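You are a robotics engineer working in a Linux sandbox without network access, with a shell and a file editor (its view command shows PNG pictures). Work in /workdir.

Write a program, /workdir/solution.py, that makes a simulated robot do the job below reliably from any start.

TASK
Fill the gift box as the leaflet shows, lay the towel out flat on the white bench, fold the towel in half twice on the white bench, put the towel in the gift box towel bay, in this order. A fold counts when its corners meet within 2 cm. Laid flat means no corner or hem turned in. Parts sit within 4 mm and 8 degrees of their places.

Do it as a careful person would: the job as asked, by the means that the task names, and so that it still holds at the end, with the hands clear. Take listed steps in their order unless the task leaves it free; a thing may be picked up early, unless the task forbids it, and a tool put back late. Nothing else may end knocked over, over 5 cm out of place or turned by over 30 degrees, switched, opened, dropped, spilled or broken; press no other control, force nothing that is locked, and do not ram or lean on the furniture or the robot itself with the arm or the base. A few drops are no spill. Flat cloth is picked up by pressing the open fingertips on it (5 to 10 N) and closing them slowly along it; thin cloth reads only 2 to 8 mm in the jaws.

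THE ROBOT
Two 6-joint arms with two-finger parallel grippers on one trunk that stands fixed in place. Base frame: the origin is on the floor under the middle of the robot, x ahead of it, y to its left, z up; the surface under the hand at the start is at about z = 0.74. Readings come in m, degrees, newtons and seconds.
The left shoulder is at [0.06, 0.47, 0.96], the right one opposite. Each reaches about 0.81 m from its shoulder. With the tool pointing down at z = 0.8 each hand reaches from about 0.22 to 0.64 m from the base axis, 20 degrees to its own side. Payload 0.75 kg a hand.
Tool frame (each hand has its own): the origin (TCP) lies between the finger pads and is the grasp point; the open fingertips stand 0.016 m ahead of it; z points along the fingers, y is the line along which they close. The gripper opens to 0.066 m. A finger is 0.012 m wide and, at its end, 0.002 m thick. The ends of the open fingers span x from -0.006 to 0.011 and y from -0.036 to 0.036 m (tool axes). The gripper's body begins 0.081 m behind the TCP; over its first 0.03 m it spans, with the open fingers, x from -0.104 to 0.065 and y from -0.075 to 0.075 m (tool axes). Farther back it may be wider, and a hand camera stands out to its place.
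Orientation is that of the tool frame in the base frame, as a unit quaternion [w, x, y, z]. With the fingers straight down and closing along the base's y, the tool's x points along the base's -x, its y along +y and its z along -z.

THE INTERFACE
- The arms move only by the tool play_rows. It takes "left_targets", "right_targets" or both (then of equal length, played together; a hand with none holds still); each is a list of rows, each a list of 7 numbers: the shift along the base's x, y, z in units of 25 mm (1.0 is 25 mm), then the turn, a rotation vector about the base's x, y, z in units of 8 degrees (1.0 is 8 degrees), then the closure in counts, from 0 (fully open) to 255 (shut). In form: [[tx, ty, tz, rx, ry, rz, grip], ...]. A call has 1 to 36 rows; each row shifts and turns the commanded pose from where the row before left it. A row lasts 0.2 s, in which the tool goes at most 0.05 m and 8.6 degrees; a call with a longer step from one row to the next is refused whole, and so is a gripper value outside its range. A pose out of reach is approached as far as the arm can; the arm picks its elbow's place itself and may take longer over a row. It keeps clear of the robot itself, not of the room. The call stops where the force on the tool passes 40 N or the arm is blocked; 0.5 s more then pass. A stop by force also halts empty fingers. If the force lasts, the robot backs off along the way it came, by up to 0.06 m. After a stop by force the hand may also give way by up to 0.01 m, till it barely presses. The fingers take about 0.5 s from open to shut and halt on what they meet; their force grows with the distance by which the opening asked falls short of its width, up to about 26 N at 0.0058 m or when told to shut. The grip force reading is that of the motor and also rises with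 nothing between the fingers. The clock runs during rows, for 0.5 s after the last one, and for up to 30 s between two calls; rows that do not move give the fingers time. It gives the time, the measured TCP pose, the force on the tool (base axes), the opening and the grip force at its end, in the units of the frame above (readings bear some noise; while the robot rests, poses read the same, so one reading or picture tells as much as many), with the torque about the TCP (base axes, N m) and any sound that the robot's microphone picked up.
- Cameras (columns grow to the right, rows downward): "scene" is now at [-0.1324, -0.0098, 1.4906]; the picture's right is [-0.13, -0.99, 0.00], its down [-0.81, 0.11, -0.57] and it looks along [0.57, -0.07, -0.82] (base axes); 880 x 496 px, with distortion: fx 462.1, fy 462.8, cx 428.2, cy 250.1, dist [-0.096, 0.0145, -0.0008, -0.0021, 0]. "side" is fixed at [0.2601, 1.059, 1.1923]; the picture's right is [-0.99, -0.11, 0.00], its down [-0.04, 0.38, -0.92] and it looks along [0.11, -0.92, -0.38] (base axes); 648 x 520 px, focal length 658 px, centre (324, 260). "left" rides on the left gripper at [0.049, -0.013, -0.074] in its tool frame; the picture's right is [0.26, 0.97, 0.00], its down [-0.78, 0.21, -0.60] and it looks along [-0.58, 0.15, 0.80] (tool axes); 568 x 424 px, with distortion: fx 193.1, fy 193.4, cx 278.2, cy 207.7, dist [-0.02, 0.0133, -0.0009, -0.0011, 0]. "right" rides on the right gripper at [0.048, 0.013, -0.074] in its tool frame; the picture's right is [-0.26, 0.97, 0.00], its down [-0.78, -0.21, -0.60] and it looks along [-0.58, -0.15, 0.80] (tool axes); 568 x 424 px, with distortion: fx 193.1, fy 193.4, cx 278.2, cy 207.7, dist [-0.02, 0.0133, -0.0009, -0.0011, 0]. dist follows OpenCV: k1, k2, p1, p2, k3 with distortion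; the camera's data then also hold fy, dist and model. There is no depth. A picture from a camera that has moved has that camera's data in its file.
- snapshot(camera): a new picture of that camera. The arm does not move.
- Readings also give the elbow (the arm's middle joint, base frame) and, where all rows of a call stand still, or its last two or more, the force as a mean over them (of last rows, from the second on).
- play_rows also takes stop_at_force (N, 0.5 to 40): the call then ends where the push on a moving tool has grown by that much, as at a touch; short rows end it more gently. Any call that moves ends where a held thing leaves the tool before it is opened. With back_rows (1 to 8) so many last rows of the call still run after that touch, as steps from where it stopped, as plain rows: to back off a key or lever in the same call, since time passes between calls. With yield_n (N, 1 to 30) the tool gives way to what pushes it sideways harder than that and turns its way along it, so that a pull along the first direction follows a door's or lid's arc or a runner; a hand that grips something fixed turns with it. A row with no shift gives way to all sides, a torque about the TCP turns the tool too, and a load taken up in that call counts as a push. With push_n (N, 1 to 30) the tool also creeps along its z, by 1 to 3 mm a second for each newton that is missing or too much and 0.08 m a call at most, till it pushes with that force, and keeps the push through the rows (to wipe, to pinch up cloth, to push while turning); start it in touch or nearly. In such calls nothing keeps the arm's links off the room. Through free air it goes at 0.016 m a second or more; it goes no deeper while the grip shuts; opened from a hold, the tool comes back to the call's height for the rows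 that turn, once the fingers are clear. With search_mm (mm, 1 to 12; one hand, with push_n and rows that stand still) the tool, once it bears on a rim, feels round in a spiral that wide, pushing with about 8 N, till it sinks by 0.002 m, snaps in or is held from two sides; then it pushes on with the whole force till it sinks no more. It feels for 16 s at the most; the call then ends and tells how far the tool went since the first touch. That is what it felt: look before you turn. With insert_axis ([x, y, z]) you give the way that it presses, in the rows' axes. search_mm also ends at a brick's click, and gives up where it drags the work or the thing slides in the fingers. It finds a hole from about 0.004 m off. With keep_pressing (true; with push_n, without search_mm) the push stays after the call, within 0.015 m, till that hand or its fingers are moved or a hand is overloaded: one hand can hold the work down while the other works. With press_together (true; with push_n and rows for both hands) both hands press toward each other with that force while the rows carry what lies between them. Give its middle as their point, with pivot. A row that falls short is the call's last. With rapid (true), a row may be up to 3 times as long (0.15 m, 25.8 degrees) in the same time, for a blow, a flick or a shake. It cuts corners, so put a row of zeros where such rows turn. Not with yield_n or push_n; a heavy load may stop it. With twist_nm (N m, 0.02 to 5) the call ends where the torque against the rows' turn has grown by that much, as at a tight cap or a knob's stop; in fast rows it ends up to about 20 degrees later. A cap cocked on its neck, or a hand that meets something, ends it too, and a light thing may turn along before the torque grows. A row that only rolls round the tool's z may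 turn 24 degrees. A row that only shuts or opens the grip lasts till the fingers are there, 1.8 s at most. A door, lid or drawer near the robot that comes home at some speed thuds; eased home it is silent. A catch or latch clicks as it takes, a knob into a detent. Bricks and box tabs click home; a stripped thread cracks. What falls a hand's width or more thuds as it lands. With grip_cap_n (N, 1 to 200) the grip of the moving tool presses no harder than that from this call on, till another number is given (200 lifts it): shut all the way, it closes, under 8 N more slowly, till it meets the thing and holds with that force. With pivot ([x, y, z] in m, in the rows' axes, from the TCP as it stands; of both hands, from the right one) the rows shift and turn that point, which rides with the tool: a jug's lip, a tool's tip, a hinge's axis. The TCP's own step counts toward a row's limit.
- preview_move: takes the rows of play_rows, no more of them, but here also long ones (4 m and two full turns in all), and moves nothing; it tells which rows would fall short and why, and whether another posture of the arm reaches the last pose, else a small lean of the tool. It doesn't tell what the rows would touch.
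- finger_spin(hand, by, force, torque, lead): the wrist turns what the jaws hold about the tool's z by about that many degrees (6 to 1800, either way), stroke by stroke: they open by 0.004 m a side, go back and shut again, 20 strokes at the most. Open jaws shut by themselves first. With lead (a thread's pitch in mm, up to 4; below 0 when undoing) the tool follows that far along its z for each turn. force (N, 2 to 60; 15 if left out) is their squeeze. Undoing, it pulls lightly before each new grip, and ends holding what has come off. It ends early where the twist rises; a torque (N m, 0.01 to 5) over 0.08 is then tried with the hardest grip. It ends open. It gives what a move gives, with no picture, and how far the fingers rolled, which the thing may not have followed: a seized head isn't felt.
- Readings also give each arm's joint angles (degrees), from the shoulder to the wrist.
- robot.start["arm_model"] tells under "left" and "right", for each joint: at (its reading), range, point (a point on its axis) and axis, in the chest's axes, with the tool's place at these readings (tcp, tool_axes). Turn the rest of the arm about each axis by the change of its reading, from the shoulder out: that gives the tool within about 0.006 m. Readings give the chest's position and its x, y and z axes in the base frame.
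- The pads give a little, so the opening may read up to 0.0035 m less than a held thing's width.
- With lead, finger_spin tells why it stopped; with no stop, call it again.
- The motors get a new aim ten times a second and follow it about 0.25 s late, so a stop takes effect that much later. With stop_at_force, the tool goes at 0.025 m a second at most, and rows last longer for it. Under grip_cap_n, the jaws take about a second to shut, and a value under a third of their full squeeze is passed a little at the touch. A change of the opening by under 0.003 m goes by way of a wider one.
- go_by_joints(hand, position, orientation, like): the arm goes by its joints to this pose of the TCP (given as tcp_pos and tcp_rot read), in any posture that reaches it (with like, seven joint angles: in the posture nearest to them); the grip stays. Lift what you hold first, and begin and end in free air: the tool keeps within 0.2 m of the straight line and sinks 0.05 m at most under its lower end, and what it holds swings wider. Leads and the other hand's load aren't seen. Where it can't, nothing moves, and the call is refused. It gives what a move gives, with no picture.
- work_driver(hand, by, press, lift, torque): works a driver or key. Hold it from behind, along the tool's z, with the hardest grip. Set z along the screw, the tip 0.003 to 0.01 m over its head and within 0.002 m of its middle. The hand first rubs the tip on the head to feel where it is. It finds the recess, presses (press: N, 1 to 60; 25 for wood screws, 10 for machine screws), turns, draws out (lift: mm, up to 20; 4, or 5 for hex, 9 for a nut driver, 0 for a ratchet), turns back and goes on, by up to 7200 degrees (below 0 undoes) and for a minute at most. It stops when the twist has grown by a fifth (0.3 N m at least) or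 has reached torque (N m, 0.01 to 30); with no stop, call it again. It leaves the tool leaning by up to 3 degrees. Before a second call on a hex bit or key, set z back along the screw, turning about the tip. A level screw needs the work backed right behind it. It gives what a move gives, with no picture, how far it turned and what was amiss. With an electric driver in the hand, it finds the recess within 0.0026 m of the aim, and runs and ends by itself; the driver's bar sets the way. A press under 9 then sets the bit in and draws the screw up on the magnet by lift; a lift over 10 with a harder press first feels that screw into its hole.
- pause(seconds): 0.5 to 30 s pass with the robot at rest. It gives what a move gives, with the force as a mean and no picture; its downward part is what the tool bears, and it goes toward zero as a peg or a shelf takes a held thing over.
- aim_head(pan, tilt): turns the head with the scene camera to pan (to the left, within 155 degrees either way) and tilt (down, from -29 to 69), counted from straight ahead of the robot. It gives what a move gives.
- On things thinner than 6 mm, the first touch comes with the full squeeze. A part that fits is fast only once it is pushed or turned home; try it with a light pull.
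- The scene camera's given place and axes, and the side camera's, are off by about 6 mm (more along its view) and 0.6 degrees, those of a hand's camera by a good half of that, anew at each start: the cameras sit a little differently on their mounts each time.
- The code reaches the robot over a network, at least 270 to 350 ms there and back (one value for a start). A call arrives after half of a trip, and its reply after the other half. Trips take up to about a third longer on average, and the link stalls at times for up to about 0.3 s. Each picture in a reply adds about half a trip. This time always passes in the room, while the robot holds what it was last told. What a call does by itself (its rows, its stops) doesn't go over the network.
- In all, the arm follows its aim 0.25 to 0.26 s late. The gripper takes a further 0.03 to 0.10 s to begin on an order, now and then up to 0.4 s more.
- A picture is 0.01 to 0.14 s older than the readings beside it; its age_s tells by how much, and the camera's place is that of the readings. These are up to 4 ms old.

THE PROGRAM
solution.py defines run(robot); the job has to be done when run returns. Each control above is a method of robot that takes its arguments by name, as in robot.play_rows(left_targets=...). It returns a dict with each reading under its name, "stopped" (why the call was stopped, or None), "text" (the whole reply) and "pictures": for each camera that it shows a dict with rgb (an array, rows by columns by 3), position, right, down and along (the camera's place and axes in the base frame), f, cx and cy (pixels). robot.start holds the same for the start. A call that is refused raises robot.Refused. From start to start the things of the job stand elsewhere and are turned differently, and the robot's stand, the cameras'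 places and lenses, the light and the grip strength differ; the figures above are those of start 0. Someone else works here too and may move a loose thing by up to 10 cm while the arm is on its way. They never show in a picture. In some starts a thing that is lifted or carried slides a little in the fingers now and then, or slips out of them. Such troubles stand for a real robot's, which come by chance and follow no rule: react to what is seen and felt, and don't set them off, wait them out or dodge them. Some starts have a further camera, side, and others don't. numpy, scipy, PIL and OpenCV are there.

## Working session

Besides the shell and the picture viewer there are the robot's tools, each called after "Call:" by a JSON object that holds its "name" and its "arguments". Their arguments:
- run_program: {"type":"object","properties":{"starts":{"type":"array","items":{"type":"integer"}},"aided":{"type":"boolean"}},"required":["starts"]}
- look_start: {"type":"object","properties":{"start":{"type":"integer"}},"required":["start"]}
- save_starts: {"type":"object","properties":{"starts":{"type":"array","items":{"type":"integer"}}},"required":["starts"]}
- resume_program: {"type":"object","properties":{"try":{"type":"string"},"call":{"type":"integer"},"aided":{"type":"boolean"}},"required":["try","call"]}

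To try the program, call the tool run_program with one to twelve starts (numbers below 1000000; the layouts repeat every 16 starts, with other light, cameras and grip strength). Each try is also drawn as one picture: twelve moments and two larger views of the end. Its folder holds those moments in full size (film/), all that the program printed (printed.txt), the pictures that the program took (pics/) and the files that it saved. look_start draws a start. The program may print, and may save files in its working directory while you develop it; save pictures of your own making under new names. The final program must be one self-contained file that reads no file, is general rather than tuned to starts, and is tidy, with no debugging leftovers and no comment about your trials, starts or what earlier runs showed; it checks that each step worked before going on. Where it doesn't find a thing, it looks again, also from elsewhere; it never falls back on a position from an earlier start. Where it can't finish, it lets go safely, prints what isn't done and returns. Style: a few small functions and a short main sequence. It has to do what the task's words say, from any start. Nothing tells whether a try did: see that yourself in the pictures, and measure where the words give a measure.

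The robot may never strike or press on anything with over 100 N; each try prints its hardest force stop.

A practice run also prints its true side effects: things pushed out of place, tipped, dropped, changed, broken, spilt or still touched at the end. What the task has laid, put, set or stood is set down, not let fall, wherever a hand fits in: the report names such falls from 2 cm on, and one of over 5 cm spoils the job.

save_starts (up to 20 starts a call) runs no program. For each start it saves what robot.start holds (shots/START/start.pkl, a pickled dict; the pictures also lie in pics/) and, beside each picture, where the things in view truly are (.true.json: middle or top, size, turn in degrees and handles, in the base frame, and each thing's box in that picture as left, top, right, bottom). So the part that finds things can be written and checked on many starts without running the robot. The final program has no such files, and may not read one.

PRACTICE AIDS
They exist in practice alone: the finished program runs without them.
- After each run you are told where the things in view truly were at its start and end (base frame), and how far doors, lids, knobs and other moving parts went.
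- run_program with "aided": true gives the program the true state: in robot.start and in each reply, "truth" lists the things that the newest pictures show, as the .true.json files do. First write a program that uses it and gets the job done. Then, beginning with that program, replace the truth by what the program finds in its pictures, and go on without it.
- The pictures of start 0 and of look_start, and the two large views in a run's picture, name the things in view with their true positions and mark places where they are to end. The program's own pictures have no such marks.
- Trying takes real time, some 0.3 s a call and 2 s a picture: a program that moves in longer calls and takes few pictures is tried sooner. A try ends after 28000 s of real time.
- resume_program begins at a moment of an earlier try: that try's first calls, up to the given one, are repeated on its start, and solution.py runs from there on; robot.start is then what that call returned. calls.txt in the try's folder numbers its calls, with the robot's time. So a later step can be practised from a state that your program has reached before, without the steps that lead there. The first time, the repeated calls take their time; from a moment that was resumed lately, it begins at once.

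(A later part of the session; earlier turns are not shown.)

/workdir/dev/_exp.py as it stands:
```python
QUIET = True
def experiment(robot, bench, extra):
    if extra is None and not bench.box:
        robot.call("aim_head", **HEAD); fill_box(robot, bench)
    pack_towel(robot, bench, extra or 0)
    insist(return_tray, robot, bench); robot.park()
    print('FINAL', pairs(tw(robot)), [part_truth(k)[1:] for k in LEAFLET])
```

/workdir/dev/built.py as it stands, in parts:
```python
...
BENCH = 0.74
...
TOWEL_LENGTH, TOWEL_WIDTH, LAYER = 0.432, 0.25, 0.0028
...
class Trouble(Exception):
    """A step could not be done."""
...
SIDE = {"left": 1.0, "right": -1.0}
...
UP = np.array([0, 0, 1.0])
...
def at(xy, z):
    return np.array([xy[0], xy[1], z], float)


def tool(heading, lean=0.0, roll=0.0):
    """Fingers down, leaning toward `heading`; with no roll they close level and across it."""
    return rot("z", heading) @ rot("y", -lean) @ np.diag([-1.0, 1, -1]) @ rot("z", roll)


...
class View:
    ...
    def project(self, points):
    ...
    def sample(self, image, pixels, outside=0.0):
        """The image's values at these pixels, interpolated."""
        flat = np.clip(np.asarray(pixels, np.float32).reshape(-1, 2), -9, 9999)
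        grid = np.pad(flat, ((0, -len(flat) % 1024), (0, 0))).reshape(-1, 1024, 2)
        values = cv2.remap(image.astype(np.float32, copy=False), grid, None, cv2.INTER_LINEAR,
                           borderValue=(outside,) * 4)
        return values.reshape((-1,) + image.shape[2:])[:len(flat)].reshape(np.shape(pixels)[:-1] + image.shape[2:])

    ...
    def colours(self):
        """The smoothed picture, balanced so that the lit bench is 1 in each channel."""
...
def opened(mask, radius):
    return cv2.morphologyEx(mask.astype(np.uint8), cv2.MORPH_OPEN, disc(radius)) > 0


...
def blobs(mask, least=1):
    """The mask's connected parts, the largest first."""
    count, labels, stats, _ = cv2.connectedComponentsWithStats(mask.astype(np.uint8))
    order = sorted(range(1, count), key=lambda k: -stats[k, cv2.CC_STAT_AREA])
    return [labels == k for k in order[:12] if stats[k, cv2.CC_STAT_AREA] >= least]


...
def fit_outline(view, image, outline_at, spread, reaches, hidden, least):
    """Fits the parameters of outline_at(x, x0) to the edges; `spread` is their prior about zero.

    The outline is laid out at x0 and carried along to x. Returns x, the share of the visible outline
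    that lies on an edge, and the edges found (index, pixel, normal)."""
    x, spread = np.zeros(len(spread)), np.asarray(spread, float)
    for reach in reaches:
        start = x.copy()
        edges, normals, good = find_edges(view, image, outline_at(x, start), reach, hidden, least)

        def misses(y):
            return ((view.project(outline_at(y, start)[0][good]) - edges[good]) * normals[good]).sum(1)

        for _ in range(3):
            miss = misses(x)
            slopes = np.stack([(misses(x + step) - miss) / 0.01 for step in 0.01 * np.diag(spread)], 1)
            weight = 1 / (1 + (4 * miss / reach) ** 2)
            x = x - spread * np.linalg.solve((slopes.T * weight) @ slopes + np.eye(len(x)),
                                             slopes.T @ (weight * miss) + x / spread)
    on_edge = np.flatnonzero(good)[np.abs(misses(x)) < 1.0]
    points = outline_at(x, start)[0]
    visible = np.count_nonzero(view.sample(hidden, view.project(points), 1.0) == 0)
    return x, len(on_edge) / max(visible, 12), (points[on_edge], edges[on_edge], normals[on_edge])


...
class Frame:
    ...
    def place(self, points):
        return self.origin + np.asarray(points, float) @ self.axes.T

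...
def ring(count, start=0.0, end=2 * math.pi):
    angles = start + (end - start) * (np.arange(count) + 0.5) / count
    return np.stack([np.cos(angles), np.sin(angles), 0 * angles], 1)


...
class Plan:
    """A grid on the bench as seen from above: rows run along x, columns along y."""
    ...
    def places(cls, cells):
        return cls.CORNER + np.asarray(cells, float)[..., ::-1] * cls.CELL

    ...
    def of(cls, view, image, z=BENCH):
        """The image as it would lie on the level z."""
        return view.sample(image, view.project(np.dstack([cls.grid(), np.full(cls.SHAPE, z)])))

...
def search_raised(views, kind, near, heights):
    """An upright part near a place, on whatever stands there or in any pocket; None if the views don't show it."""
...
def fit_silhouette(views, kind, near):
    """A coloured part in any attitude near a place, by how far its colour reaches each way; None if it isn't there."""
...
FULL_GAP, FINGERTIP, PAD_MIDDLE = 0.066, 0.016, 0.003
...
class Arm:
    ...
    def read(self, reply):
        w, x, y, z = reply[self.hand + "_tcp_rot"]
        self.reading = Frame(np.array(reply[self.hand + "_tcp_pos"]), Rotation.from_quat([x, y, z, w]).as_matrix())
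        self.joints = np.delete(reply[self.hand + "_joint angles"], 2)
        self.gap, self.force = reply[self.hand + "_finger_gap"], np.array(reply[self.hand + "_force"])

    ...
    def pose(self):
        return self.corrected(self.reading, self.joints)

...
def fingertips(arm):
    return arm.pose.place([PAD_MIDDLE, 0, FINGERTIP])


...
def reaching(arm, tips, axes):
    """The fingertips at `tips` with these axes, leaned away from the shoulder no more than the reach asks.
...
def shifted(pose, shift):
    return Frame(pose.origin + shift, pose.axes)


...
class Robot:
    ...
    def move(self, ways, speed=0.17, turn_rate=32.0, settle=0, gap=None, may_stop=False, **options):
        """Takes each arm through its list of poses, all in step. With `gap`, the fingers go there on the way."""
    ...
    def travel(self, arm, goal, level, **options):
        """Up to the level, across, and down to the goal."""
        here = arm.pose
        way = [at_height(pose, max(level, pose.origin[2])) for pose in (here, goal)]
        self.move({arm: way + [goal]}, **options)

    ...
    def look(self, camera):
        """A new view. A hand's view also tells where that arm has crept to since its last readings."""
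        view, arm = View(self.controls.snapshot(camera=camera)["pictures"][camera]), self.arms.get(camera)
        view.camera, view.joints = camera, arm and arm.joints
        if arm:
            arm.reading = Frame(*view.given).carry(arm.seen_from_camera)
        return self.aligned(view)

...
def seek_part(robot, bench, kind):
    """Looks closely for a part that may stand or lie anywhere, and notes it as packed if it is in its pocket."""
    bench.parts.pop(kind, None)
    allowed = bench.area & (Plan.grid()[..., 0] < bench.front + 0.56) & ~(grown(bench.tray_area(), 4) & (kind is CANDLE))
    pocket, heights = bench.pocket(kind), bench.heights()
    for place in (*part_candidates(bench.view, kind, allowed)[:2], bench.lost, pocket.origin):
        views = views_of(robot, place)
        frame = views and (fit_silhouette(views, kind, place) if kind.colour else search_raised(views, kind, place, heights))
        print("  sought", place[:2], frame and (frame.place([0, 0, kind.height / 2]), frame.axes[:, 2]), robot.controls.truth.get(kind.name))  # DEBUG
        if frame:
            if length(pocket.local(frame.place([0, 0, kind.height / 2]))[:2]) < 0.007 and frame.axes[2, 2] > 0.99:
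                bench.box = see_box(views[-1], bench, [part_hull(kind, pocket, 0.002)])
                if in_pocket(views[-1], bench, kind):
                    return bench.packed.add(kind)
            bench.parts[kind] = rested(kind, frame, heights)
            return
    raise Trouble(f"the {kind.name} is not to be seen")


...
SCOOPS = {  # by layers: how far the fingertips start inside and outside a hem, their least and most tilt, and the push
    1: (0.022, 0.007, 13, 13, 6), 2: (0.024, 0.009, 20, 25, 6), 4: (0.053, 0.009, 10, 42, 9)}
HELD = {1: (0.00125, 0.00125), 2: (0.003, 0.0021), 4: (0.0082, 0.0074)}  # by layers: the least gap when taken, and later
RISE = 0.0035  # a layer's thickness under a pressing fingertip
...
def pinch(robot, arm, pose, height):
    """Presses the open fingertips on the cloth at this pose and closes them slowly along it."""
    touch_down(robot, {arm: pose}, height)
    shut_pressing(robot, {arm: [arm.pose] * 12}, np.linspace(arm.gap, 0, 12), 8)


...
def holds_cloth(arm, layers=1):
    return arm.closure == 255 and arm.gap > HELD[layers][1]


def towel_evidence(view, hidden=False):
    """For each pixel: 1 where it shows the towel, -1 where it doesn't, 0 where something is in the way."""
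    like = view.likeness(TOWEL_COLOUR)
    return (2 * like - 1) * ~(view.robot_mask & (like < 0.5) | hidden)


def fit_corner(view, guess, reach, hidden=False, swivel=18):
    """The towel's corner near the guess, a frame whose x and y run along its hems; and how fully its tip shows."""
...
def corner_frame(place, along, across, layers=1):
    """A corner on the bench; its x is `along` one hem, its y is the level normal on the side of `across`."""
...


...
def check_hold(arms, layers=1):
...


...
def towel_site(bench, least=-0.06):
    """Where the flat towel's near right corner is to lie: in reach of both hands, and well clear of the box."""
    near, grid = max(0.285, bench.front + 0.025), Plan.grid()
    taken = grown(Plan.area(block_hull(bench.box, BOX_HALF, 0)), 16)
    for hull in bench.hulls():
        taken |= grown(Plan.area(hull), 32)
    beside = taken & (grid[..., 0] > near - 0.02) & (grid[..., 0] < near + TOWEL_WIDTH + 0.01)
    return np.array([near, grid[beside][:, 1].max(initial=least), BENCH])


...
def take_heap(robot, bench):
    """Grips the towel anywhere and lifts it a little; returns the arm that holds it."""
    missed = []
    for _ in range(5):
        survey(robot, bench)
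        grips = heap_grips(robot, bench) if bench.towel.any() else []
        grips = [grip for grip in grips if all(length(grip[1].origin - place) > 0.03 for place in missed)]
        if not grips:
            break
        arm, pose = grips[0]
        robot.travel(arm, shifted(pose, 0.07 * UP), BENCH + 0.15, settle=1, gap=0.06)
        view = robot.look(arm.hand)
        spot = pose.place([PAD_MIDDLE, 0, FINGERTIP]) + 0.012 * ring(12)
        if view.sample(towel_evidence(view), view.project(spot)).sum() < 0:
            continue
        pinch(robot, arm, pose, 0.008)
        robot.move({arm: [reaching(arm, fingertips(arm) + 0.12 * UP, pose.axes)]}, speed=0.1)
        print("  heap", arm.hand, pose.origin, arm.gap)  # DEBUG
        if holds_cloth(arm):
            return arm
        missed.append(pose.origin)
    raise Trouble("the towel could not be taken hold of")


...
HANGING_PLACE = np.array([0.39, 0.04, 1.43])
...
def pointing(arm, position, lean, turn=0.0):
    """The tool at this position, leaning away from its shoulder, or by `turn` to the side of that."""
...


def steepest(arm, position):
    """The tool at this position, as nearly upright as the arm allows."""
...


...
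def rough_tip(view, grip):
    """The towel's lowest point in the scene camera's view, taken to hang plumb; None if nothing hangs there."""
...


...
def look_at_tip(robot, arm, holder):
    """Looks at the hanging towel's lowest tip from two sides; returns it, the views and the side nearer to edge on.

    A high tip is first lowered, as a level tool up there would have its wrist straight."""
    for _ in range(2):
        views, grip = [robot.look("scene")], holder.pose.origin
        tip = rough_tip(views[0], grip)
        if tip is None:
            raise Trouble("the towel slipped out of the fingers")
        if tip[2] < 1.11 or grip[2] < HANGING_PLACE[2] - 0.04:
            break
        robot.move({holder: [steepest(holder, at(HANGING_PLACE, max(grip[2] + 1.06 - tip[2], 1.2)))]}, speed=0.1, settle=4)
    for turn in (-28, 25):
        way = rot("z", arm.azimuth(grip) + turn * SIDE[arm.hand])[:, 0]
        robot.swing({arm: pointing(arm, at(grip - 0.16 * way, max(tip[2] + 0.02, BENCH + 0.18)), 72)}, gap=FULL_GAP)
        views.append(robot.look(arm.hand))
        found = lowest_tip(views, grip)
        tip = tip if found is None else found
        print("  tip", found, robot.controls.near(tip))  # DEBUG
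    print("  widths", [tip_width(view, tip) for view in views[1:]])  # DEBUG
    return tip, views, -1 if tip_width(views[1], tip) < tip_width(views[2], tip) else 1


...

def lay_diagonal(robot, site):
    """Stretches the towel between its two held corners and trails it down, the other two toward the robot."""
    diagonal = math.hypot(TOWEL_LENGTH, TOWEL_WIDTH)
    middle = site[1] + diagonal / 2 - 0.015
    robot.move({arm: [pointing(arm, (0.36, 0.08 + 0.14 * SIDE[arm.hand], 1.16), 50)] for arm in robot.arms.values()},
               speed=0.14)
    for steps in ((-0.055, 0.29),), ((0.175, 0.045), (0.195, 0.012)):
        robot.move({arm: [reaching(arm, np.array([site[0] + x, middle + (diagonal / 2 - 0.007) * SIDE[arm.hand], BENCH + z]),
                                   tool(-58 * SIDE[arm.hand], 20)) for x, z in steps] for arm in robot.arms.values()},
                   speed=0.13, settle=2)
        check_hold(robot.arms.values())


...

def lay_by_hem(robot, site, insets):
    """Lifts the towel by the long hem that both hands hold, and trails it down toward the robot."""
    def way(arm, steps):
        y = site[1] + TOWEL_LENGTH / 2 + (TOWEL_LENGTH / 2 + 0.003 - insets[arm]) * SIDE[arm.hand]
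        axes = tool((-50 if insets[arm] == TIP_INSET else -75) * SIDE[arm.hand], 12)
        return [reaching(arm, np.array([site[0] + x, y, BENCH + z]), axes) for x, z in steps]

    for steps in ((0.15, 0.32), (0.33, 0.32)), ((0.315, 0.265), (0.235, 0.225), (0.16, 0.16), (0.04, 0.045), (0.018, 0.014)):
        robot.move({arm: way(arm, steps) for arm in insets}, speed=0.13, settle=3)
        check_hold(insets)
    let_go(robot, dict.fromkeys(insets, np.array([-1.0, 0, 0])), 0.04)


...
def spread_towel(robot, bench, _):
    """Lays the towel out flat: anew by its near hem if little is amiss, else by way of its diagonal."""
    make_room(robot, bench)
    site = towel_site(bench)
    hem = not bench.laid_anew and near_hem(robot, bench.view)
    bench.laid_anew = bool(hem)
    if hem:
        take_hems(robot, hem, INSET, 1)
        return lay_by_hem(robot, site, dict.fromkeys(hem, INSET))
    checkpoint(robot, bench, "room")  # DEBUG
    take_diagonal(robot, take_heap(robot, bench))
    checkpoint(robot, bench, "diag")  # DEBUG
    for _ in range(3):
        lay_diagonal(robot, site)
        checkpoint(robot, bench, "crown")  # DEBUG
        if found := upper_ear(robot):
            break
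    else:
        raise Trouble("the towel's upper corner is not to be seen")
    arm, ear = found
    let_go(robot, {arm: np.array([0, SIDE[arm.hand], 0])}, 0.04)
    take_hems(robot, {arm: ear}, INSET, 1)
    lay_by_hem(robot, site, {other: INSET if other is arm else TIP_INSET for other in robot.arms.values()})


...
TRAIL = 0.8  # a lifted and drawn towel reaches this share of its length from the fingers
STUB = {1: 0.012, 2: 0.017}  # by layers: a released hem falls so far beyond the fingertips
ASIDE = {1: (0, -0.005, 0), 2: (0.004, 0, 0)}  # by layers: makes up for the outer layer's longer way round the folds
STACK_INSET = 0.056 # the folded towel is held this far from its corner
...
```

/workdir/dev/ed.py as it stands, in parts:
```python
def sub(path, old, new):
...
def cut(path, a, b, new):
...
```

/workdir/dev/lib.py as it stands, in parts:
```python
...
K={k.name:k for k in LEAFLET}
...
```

View /workdir/v/a.png

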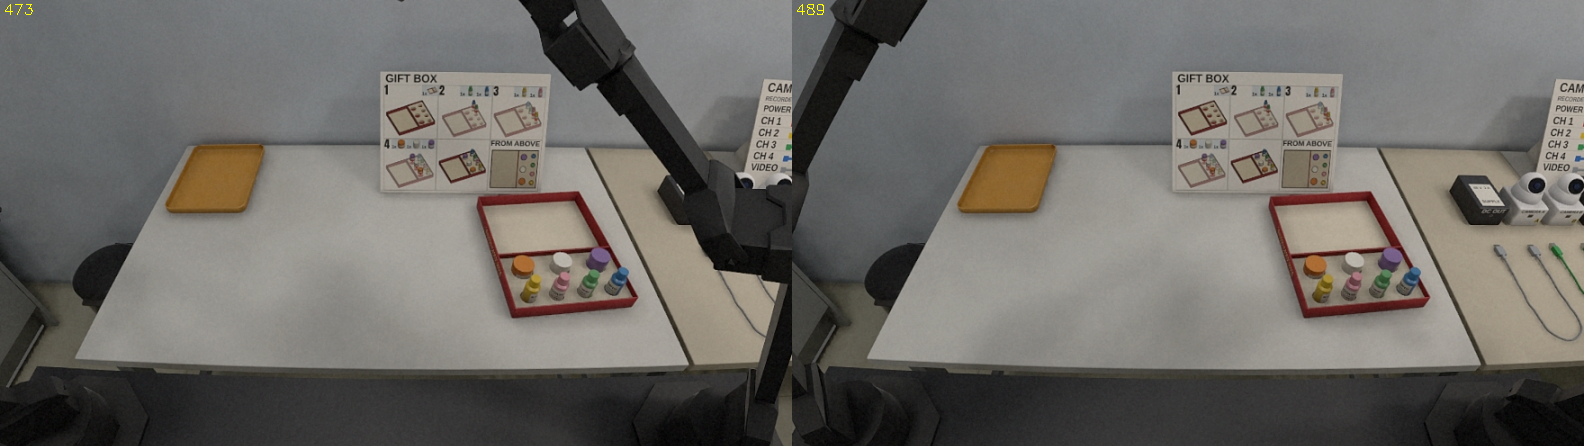

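```bash
cd /workdir; cp dev/built.py dev/built_old.py; PYTHONPATH=dev python3 - <<'E'
from ed import *
# heap
cut('src/62_room.py','        robot.travel(arm, shifted(pose, 0.07 * UP), BENCH + 0.15','    raise Trouble("the towel could not be taken hold of")','''        tried.append(pose.origin)
        robot.travel(arm, shifted(pose, 0.07 * UP), BENCH + 0.15, settle=1, gap=0.06)
        view = robot.look(arm.hand)
        spot = pose.place([PAD_MIDDLE, 0, FINGERTIP]) + 0.012 * ring(12)
        if view.sample(towel_evidence(view), view.project(spot)).sum() < 0:
            continue
        pinch(robot, arm, pose, 0.008)
        robot.move({arm: [reaching(arm, fingertips(arm) + 0.12 * UP, pose.axes)]}, speed=0.1)
        print("  heap", arm.hand, pose.origin, arm.gap)  # DEBUG
        if holds_cloth(arm):
            return arm
''')
sub('src/62_room.py','''    missed = []
    for _ in range(5):''','''    tried = []
    for _ in range(7):''')
sub('src/62_room.py','for place in missed)]','for place in tried)]')
sub('src/62_room.py','near, grid = max(0.285, bench.front + 0.025)','near, grid = max(0.295, bench.front + 0.025)')
# hanging
cut('src/65_hang.py','    for _ in range(2):\n        views, grip','    for turn in (-28, 25)','''    for _ in range(3):
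        views, grip = [robot.look("scene")], holder.pose.origin
        tip = rough_tip(views[0], grip)
        level = grip[2] - 0.15 if tip is None else tip[2]
        if level < 1.11 or grip[2] < 1.22:
            break
        robot.move({holder: [steepest(holder, at(HANGING_PLACE, max(grip[2] + 1.06 - level, 1.2)))]}, speed=0.1, settle=4)
    if tip is None:
        raise Trouble("the towel slipped out of the fingers")
''')
# parts
sub('src/55_pack.py','frame = views and (fit_silhouette(views, kind, place) if kind.colour else search_raised(views, kind, place, heights))',
 'frame = views and (kind.colour and fit_silhouette(views, kind, place) or search_raised(views, kind, place, heights))')
# folds
sub('src/60_cloth.py','2: (0.024, 0.009, 20, 25, 6)','2: (0.027, 0.009, 20, 25, 6)')
sub('src/60_cloth.py','2: (0.003, 0.0021)','2: (0.0033, 0.0031)')
sub('src/75_fold.py','STUB = {1: 0.012, 2: 0.017}','STUB = {1: 0.014, 2: 0.02}')
sub('src/75_fold.py','ASIDE = {1: (0, -0.005, 0), 2: (0.004, 0, 0)}','ASIDE = {1: (-0.002, -0.006, 0), 2: (0.003, 0.003, 0)}')
# spreading
cut('src/70_spread.py','def lay_diagonal','def lay_by_hem','''def lay_diagonal(robot, site, higher):
    """Stretches the towel between its two held corners and trails it down, the other two toward the robot.

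    These are drawn along the bench for a stretch, at a height set by `higher`, so that they do not stay tucked under."""
    diagonal = math.hypot(TOWEL_LENGTH, TOWEL_WIDTH)
    middle = site[1] + diagonal / 2 - 0.015
    robot.move({arm: [pointing(arm, (0.36, 0.08 + 0.14 * SIDE[arm.hand], 1.16), 50)] for arm in robot.arms.values()},
               speed=0.14)
    trail = (-0.05, 0.225 + higher), (0.04, 0.18 + higher), (0.11, 0.135 + higher / 2), (0.22, 0.045), (0.235, 0.012)
    for steps in ((-0.065, 0.29),), trail:
        robot.move({arm: [reaching(arm, np.array([site[0] + x, middle + (diagonal / 2 - 0.007) * SIDE[arm.hand], BENCH + z]),
                                   tool(-58 * SIDE[arm.hand], 20)) for x, z in steps] for arm in robot.arms.values()},
                   speed=0.13, settle=3)
        check_hold(robot.arms.values())


def hem_line(view, start):
    """How plainly a hem runs on over other cloth, as a dark line, from the origin of `start` along its x."""
    shade = np.log(np.maximum(view.colours[..., 1], 0.02))
    along, across = np.arange(0.025, 0.085, 0.002), np.arange(-0.04, 0.04, 0.001)
    points = start.place(np.stack(np.meshgrid(along, across, [0.002], indexing="ij"), -1)[:, :, 0])
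    strip, cloth = view.sample(shade, view.project(points)), view.sample(towel_evidence(view), view.project(points))
    groove = np.minimum(np.roll(strip, 5, 1), np.roll(strip, -5, 1)) - strip
    groove = np.clip(groove, -0.1, 0.1) * (np.minimum(np.roll(cloth, 7, 1), np.roll(cloth, -7, 1)) > 0.5)
    rows = np.arange(len(along))
    return max(groove[rows, np.linspace(first, first + drift, len(rows)).round().astype(int)].mean()
               for first in range(28, 53) for drift in range(-14, 15))


def upper_ear(view, grips):
    """Of the two free corners of the diagonally laid towel, the arm on the upper one's side, and that corner.

    Their long hems cross at a notch, and the upper one's runs on toward the other arm's grip. None if that is unclear."""
    cloth = blobs(opened(Plan.of(view, towel_evidence(view), BENCH + LAYER) > 0, 1))
    if not cloth:
        return None
    edge = Plan.places(np.c_[np.arange(Plan.SHAPE[1]), cloth[0].argmax(0)])[cloth[0].any(0)]
    across = edge[:, 1] - np.mean([grip[1] for grip in grips.values()])
    notch, ears = edge[np.argmax(edge[:, 0] - 0.2 * np.abs(across) - (np.abs(across) > 0.09))], []
    for arm, other in itertools.permutations(grips):
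        own, opposite = grips[arm][:2], grips[other][:2]
        tip = edge[np.argmin(edge[:, 0] + ((edge[:, 1] - notch[1]) * SIDE[arm.hand] < 0))]
        ear, fill = fit_corner(view, corner_frame(tip, opposite - tip, own - tip), 0.025)
        ears.append((hem_line(view, corner_frame(notch, opposite - notch, own - notch)), fill, arm, ear))
        print("  ear", arm.hand, ear.origin, round(ear.heading), round(float(fill), 2), round(float(ears[-1][0]), 3))  # DEBUG
    (lower, *_), (upper, fill, arm, ear) = sorted(ears, key=lambda ear: ear[0])
    return (arm, ear) if upper > lower + 0.025 and fill > 0.85 else None


''')
sub('src/70_spread.py','((0.15, 0.32), (0.33, 0.32)), ((0.315, 0.265), (0.235, 0.225), (0.16, 0.16),','((0.15, 0.32), (0.32, 0.32)), ((0.315, 0.255), (0.23, 0.212), (0.15, 0.15),')
sub('src/70_spread.py','''    for _ in range(3):
        lay_diagonal(robot, site)''','''    for higher in (0, -0.03, 0.02, -0.015):
        lay_diagonal(robot, site, higher)''')
sub('src/70_spread.py','if found := upper_ear(robot):','if found := upper_ear(robot.look("scene"), {arm: fingertips(arm) for arm in robot.arms.values()}):')
E
cd dev; cat > t37.py <<'E'
from lib import *
import re,io,contextlib,os
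class A:
    def __init__(s,h): s.hand=h
L,R=A('left'),A('right')
for d in sorted(glob.glob('/workdir/runs/06[12]*')+glob.glob('/workdir/runs/070*')):
    T=open(d+'/printed.txt').read()
    ms=list(re.finditer(r'checkpoint crown.*\n   \[(\d+) scene\]\n((?:  ear.*\n)*)',T))
    if not ms or not os.path.exists(d+'/views.pkl'): continue
    V=views(os.path.basename(d)); out=[]
    for m in ms[:7]:
        v=V[int(m[1])]; s=io.StringIO()
        with contextlib.redirect_stdout(s): r=upper_ear(v,{a:v.pose[a.hand].place([PAD_MIDDLE,0,FINGERTIP]) for a in (L,R)})
        new=[l.split()[-2:] for l in s.getvalue().splitlines()]; old=re.findall(r'\] -?\d+ [\d.]+ (-?[\d.]+) corner',m[2])
        out.append(f"{m[1]}:{'/'.join(str(round(float(x)*1000)) for x in old)}>{'/'.join(str(round(float(x[1])*1000)) for x in new)}{r[0].hand[0].upper() if r else '-'}")
    print(d[-11:],' '.join(out))
V=views('070_start38'); k=K['bath salt jar']
f=search_raised([V[319],V[321]],k,np.array([0.422,-0.1]),np.zeros(Plan.SHAPE,np.float32)); print(f.origin)
E
python3 t37.py
```

```text
061_start16 345:1/100>5/100- 349:-3/72>4/100- 398:-1/100>-1/100- 402:3/100>6/100- 406:1/100>2/100-
061_start19 494:79/0>99/6L
061_start20 457:-1/95>3/100- 461:0/100>1/100- 465:1/96>0/100R
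061_start21 449:99/0>100/2L
061_start22 437:-2/95>2/100- 441:1/99>4/100- 445:-1/99>2/100-
061_start23 411:100/0>100/3L 466:98/-18>100/-3L
062_start24 373:100/1>100/1L
062_start25 387:0/1>0/-14- 506:0/23>1/72R
062_start27 319:100/2>100/4L 441:100/5>100/2L
062_start29 416:0/100>1/99R 528:100/-2>100/0L
062_start30 434:-3/47>-8/97- 488:-11/39>-1/98R
062_start31 356:100/-1>100/4L 526:94/-27>100/1L
070_start33 344:1/100>0/100- 348:-2/99>4/99- 352:1/100>5/97- 397:1/100>3/100- 401:2/100>1/100- 405:-1/100>0/100- 450:-1/99>1/100-
070_start34 320:-3/1>100/39L 324:-10/6>0/43R 328:-11/19>0/51R 388:-19/16>-3/28R 392:-12/85>-1/98R 463:-1/56>2/98R
070_start35 539:-3/53>-8/56R 593:-1/-1>40/0- 662:100/-2>100/1L
070_start42 302:-2/88>0/71- 306:0/98>3/91- 310:2/3>7/89- 364:15/98>47/99R 458:-9/1>0/88- 514:-8/74>-2/86R
  raised 0.7365326808049129
[ 0.413 -0.097  0.74 ]
```

```bash
cd /workdir && cat dev/mk.sh && ls src && wc -l src/* && ls | tail -30
```

```text
#!/bin/bash
# mk.sh exp [ck ...]
cd /workdir; e=$1; shift; cp dev/$e.py dev/_exp.py; python3 build.py dev/_exp.py "$@"
00_head.py
05_job.py
10_geometry.py
20_view.py
30_things.py
40_robot.py
45_bench.py
50_parts.py
55_pack.py
60_cloth.py
62_room.py
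65_hang.py
70_spread.py
75_fold.py
90_main.py
    11 src/00_head.py
    48 src/05_job.py
    89 src/10_geometry.py
   157 src/20_view.py
   308 src/30_things.py
   284 src/40_robot.py
   191 src/45_bench.py
   236 src/50_parts.py
   144 src/55_pack.py
   219 src/60_cloth.py
   112 src/62_room.py
   135 src/65_hang.py
   100 src/70_spread.py
   129 src/75_fold.py
    91 src/90_main.py
  2254 total
__pycache__
build.py
dev
pics
runs
shots
solution.py
src
src_040
src_041
src_043
src_044
src_057
src_062
src_069
start0
v
```

```bash
cd /workdir && cat dev/e_all.py build.py && cat src/90_main.py
```

```text
QUIET = True
def experiment(robot, bench, extra):
    if extra is None and not bench.box:
        robot.call("aim_head", **HEAD); fill_box(robot, bench)
    pack_towel(robot, bench, extra or 0)
    insist(return_tray, robot, bench); robot.park()
    print('FINAL', pairs(tw(robot)), [part_truth(k)[1:] for k in LEAFLET])
"""python3 build.py dev/exp.py [checkpoint.pkl ...]  |  python3 build.py final"""
import sys, glob, base64, zlib, pickle, os
import numpy as np
src=''.join(open(f).read() for f in sorted(glob.glob('/workdir/src/*.py')))
def state(path):
    st=pickle.load(open(path,'rb')); print(path,'resume at call',st['n'])
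    if 'seen' not in st:
        from scipy.spatial.transform import Rotation
        d=os.path.dirname(path); log=pickle.load(open(d+'/log.pkl','rb'))
        st['time']=[o['time_s'] for n,_,_,o in log if n<=st['n'] and 'time_s' in o][-1]; st['seen']={}
        for h in ('left','right'):
            rel=[]; last=None
            for n,name,a,o in log:
                if 'time_s' in o: last=o
                p=o.get('pictures',{}).get(h)
                if p and last:
                    w,x,y,z=last[h+'_tcp_rot']; R=Rotation.from_quat([x,y,z,w]).as_matrix(); C=np.array([p['right'],p['down'],p['along']]).T
                    rel.append((C.T@(np.array(last[h+'_tcp_pos'])-p['position']),C.T@R))
            st['seen'][h]=(np.median([r[0] for r in rel],0),Rotation.from_matrix([r[1] for r in rel]).mean().as_matrix())
    return st
if sys.argv[1]=='final':
    src=''.join(l for l in src.splitlines(True) if '# DEBUG' not in l).rstrip()+'\n'
else:
    st=base64.b64encode(zlib.compress(pickle.dumps([state(p) for p in sys.argv[2:]]))).decode() if len(sys.argv)>2 else ''
    src+=f'STATE={st!r}\nQUIET=False\n'+open('/workdir/dev/harness.py').read()+open(sys.argv[1]).read()
compile(src,'solution.py','exec'); open('/workdir/solution.py','w').write(src)
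# ---------------------------------------------------------------- the job

def lower_towel(robot, bench):
    """Puts the towel down with the hand that holds it highest; the other hand lets go and gets out of the way."""
    arm = max(robot.arms.values(), key=lambda arm: (holds_cloth(arm), arm.closure == 255, fingertips(arm)[2]))
    if arm.closure == 255 and fingertips(arm)[2] > BENCH + 0.05:
        robot.grip([robot.other(arm)], FULL_GAP)
        robot.park(robot.other(arm))
        put_down(robot, bench, arm)


def free_hands(robot, bench):
    """Sets down whatever the hands hold, and opens them."""
    try:
        (set_part_aside if bench.hold else lower_towel)(robot, bench)
    except (Trouble, robot.controls.Refused) as trouble:
        print("While freeing the hands:", trouble)
    if bench.hold:
        bench.lost, bench.hold = bench.hold.arm.pose.origin, None
    for arm in robot.arms.values():
        if arm.closure == 255:
            robot.grip([arm], min(arm.gap + 0.02, FULL_GAP))


def attempt(step, robot, bench, *arguments):
    """Runs a step; if it goes wrong, says why, frees the hands and returns False."""
    try:
        step(robot, bench, *arguments)
        return True
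    except (Trouble, robot.controls.Refused) as trouble:
        print(f"{step.__name__.replace('_', ' ')}: {trouble}")
        print(_tb.format_exc()[-500:] if not isinstance(trouble, Trouble) else "", robot.controls.n)  # DEBUG
        free_hands(robot, bench)
        return False


def insist(step, robot, bench, *arguments, tries=5):
    """Runs a step till it works, with a new look over the bench after each failure."""
    for _ in range(tries):
        if attempt(step, robot, bench, *arguments):
            return
        attempt(survey, robot, bench)
    raise Trouble(f"gave up on the step '{step.__name__.replace('_', ' ')}'")


def fill_box(robot, bench):
    """Packs the parts step by step; within a step the far pockets first, as the hand reaches over the near ones."""
    insist(calibrate, robot, bench)
    checkpoint(robot, bench, "cal")  # DEBUG
    for kind in sorted(LEAFLET, key=lambda kind: (kind.step, -length(bench.pocket(kind).origin - shoulder("right")))):
        insist(pack_part, robot, bench, kind)
        checkpoint(robot, bench, f"p{len(bench.packed)}")  # DEBUG


def pack_towel(robot, bench, done=0):
    """Takes the towel through its steps and looks after each; one that spoils it has them begun anew."""
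    steps, failed = (spread_towel, fold_lengthwise, fold_across, stow_towel), False
    for _ in range(24):
        insist(survey, robot, bench)
        checkpoint(robot, bench, f"done{done}_{robot.controls.n}", done)  # DEBUG
        if done == len(steps) and towel_in_bay(bench):
            return
        corners = towel_corners(bench.view, done - 1) if 0 < done < len(steps) else None
        done = done if corners else 0
        print("STEP", steps[done].__name__)  # DEBUG
        if attempt(steps[done], robot, bench, corners):
            done, failed = done + 1, False
        else:
            done, failed = 0 if failed else done, True
    raise Trouble("gave up on the towel")


def return_tray(robot, bench):
    if bench.tray_home:
        slide_tray(robot, bench, bench.tray_home, 0.02)


def run(controls):
    robot, bench = Robot(controls), Bench()
    robot.call("aim_head", **HEAD)
    try:
        fill_box(robot, bench)
        pack_towel(robot, bench)
    except Trouble as trouble:
        left = [f"the {kind.name}" for kind in LEAFLET if kind not in bench.packed] + ["the towel"]
        print(f"Not done ({trouble}). Still to be packed: {', '.join(left)}.")
    try:
        insist(return_tray, robot, bench)
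        robot.park()
    except (Trouble, controls.Refused) as trouble:
        print(f"The tray is not back in its place, or the hands are not clear ({trouble}).")
```

```bash
cd /workdir && sed -i 's/for _ in range(24):/for _ in range(18):/' src/90_main.py && cat dev/harness.py && bash dev/mk.sh e_all
```

```text
import pickle as _pk, time as _tm, traceback as _tb
np.set_printoptions(precision=3, suppress=True, linewidth=170)
CAP = 3000
class Rec:
    """dev proxy: counts calls, logs replies"""
    def __init__(s, r, n=0):
        s.r, s.start, s.n, s.log, s.Refused, s.t0, s.last, s.truth = r, r.start, n, [], r.Refused, _tm.time(), r.start, {}
        s.time = r.start.get('time_s', 0); s.note(r.start)
    def note(s, o):
        for t in o.get('truth') or []: s.truth[t['name']] = t
    def near(s, p):
        c = np.array(s.truth.get('towel', {}).get('own_corners', []))
        if not len(c) or p is None: return ''
        k = int(np.argmin(np.linalg.norm(c - p, axis=1))); return f'corner {k} off {((p - c[k]) * 1000).round()} (z {c[:, 2]})'
    def __getattr__(s, name):
        def f(**a):
            if _tm.time() - s.t0 > CAP: raise TimeoutError('cap')
            o = getattr(s.r, name)(**a); s.n += 1; s.note(o)
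            if 'time_s' in o: s.last = o; s.time = o['time_s']
            if o.get('stopped'): print('   [call', s.n, 'stopped:', o['stopped'][:90], ']')
            s.log.append((s.n, name, a, {k: ({c: {x: y for x, y in p.items() if x != 'rgb'} for c, p in v.items()} if k == 'pictures' else v) for k, v in o.items()}))
            return o
        return f
_look = Robot.look
_views = []
def _look2(self, camera):
    v = _look(self, camera); c = self.controls
    cv2.imwrite(f'v{c.n:04d}_{camera}.png', v.rgb[:, :, ::-1])
    _views.append(dict(n=c.n, camera=camera, eye=v.eye, axes=v.axes, lens=v.lens, dist=v.dist, given=v.given, joints=v.joints, truth=dict(c.truth),
                       pose={h: (a.pose.origin, a.pose.axes, a.gap) for h, a in self.arms.items()}))
    print(f'   [{c.n} {camera}]')
    return v
Robot.look = _look2
def checkpoint(robot, bench, name, extra=None):
    fr = lambda f: None if f is None else (f.origin, f.axes)
    st = dict(n=robot.controls.n, head=robot.head_error, arms={h: (a.offsets, a.mount, a.aim, a.closure) for h, a in robot.arms.items()}, time=robot.controls.time, seen={h: fr(a.seen_from_camera) for h, a in robot.arms.items()},
              bench={k: (('F', fr(v)) if isinstance(v, Frame) else v) for k, v in vars(bench).items() if k not in ('parts', 'packed', 'view', 'hold', 'tried')},
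              parts={k.name: fr(f) for k, f in bench.parts.items()}, packed=[k.name for k in bench.packed], extra=extra)
    _pk.dump(st, open(f'ck_{name}.pkl', 'wb')); print(f'== checkpoint {name} call {robot.controls.n} t={robot.controls.time} real={_tm.time()-robot.controls.t0:.0f}')
def restore(controls, st):
    def init(a, hand, reply): a.hand = hand; a.read(reply); a.seen_from_camera = Frame(*st['seen'][hand])
    Arm.__init__ = init
    robot, bench = Robot(Rec(controls, st['n'])), Bench(); K = {k.name: k for k in LEAFLET}
    robot.head_error = st['head']
    for h, v in st['arms'].items(): a = robot.arms[h]; a.offsets, a.mount, a.aim, a.closure = v; a.aim = None if a.aim is None or np.abs(a.aim).max() < 3 else a.aim
    for k, v in st['bench'].items(): setattr(bench, k, Frame(*v[1]) if isinstance(v, tuple) and v and isinstance(v[0], str) and v[0] == 'F' else v)
    if isinstance(bench.tray, np.ndarray): bench.tray = None
    bench.parts = {K[n]: Frame(*f) for n, f in st['parts'].items()}; bench.packed = {K[n] for n in st['packed']}
    return robot, bench
def run(controls):
    if STATE:
        import base64, zlib
        st = min(_pk.loads(zlib.decompress(base64.b64decode(STATE))), key=lambda st: abs(st['time'] - controls.start['time_s'])); robot, bench = restore(controls, st); extra = st['extra']
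    else:
        robot, bench, extra = Robot(Rec(controls)), Bench(), None
    try: experiment(robot, bench, extra)
    except Exception: print('\n'.join(l for l in _tb.format_exc().splitlines() if '^^' not in l and '~~' not in l)[-600:])
    _pk.dump(robot.controls.log, open('log.pkl', 'wb')); _pk.dump(_views, open('views.pkl', 'wb'))
    print(f'end t={robot.controls.time} real={_tm.time()-robot.controls.t0:.0f}')
    if QUIET: print('\n' * 1 + ' ' * 3000)
_REC = []
_init = Rec.__init__
def _init2(s, *a): _init(s, *a); _REC[:] = [s]
Rec.__init__ = _init2
def robot_truth():
    t = _REC[0].truth.get('towel', {}); return np.array(t.get('own_corners', [])).round(3).tolist(), t.get('lies_open')
def tw(robot, cam='scene'):
    v = robot.look(cam); t = robot.controls.truth.get('towel', {})
    print('   towel', *robot_truth(), 'gaps', robot.left.gap, robot.right.gap)
    return np.array(t.get('own_corners', []))
def pairs(c):
    return 'pairs ' + str({f'{i}{j}': ((c[i] - c[j]) * 1000).round().tolist() for i in range(len(c)) for j in range(i) if np.linalg.norm(c[i] - c[j]) < 0.1})
def part_truth(kind):
    T = _REC[0].truth; t, b = T.get(kind.name), T.get('gift box')
    if not t or not b: return ''
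    box = level_frame(b['centre'], b['yaw']); return 'truth', ((box.local(np.array(t['centre'])) - at(kind.pocket, BOX_FLOOR + kind.height / 2)) * 1000).round(1), t.get('tilt')
def box_corners(robot, bench):
    c = robot.controls.truth.get('towel', {}).get('corners')
    return (bench.box.local(np.array(c))[:, :2] * 1000).round().astype(int).tolist() if c else ''
```

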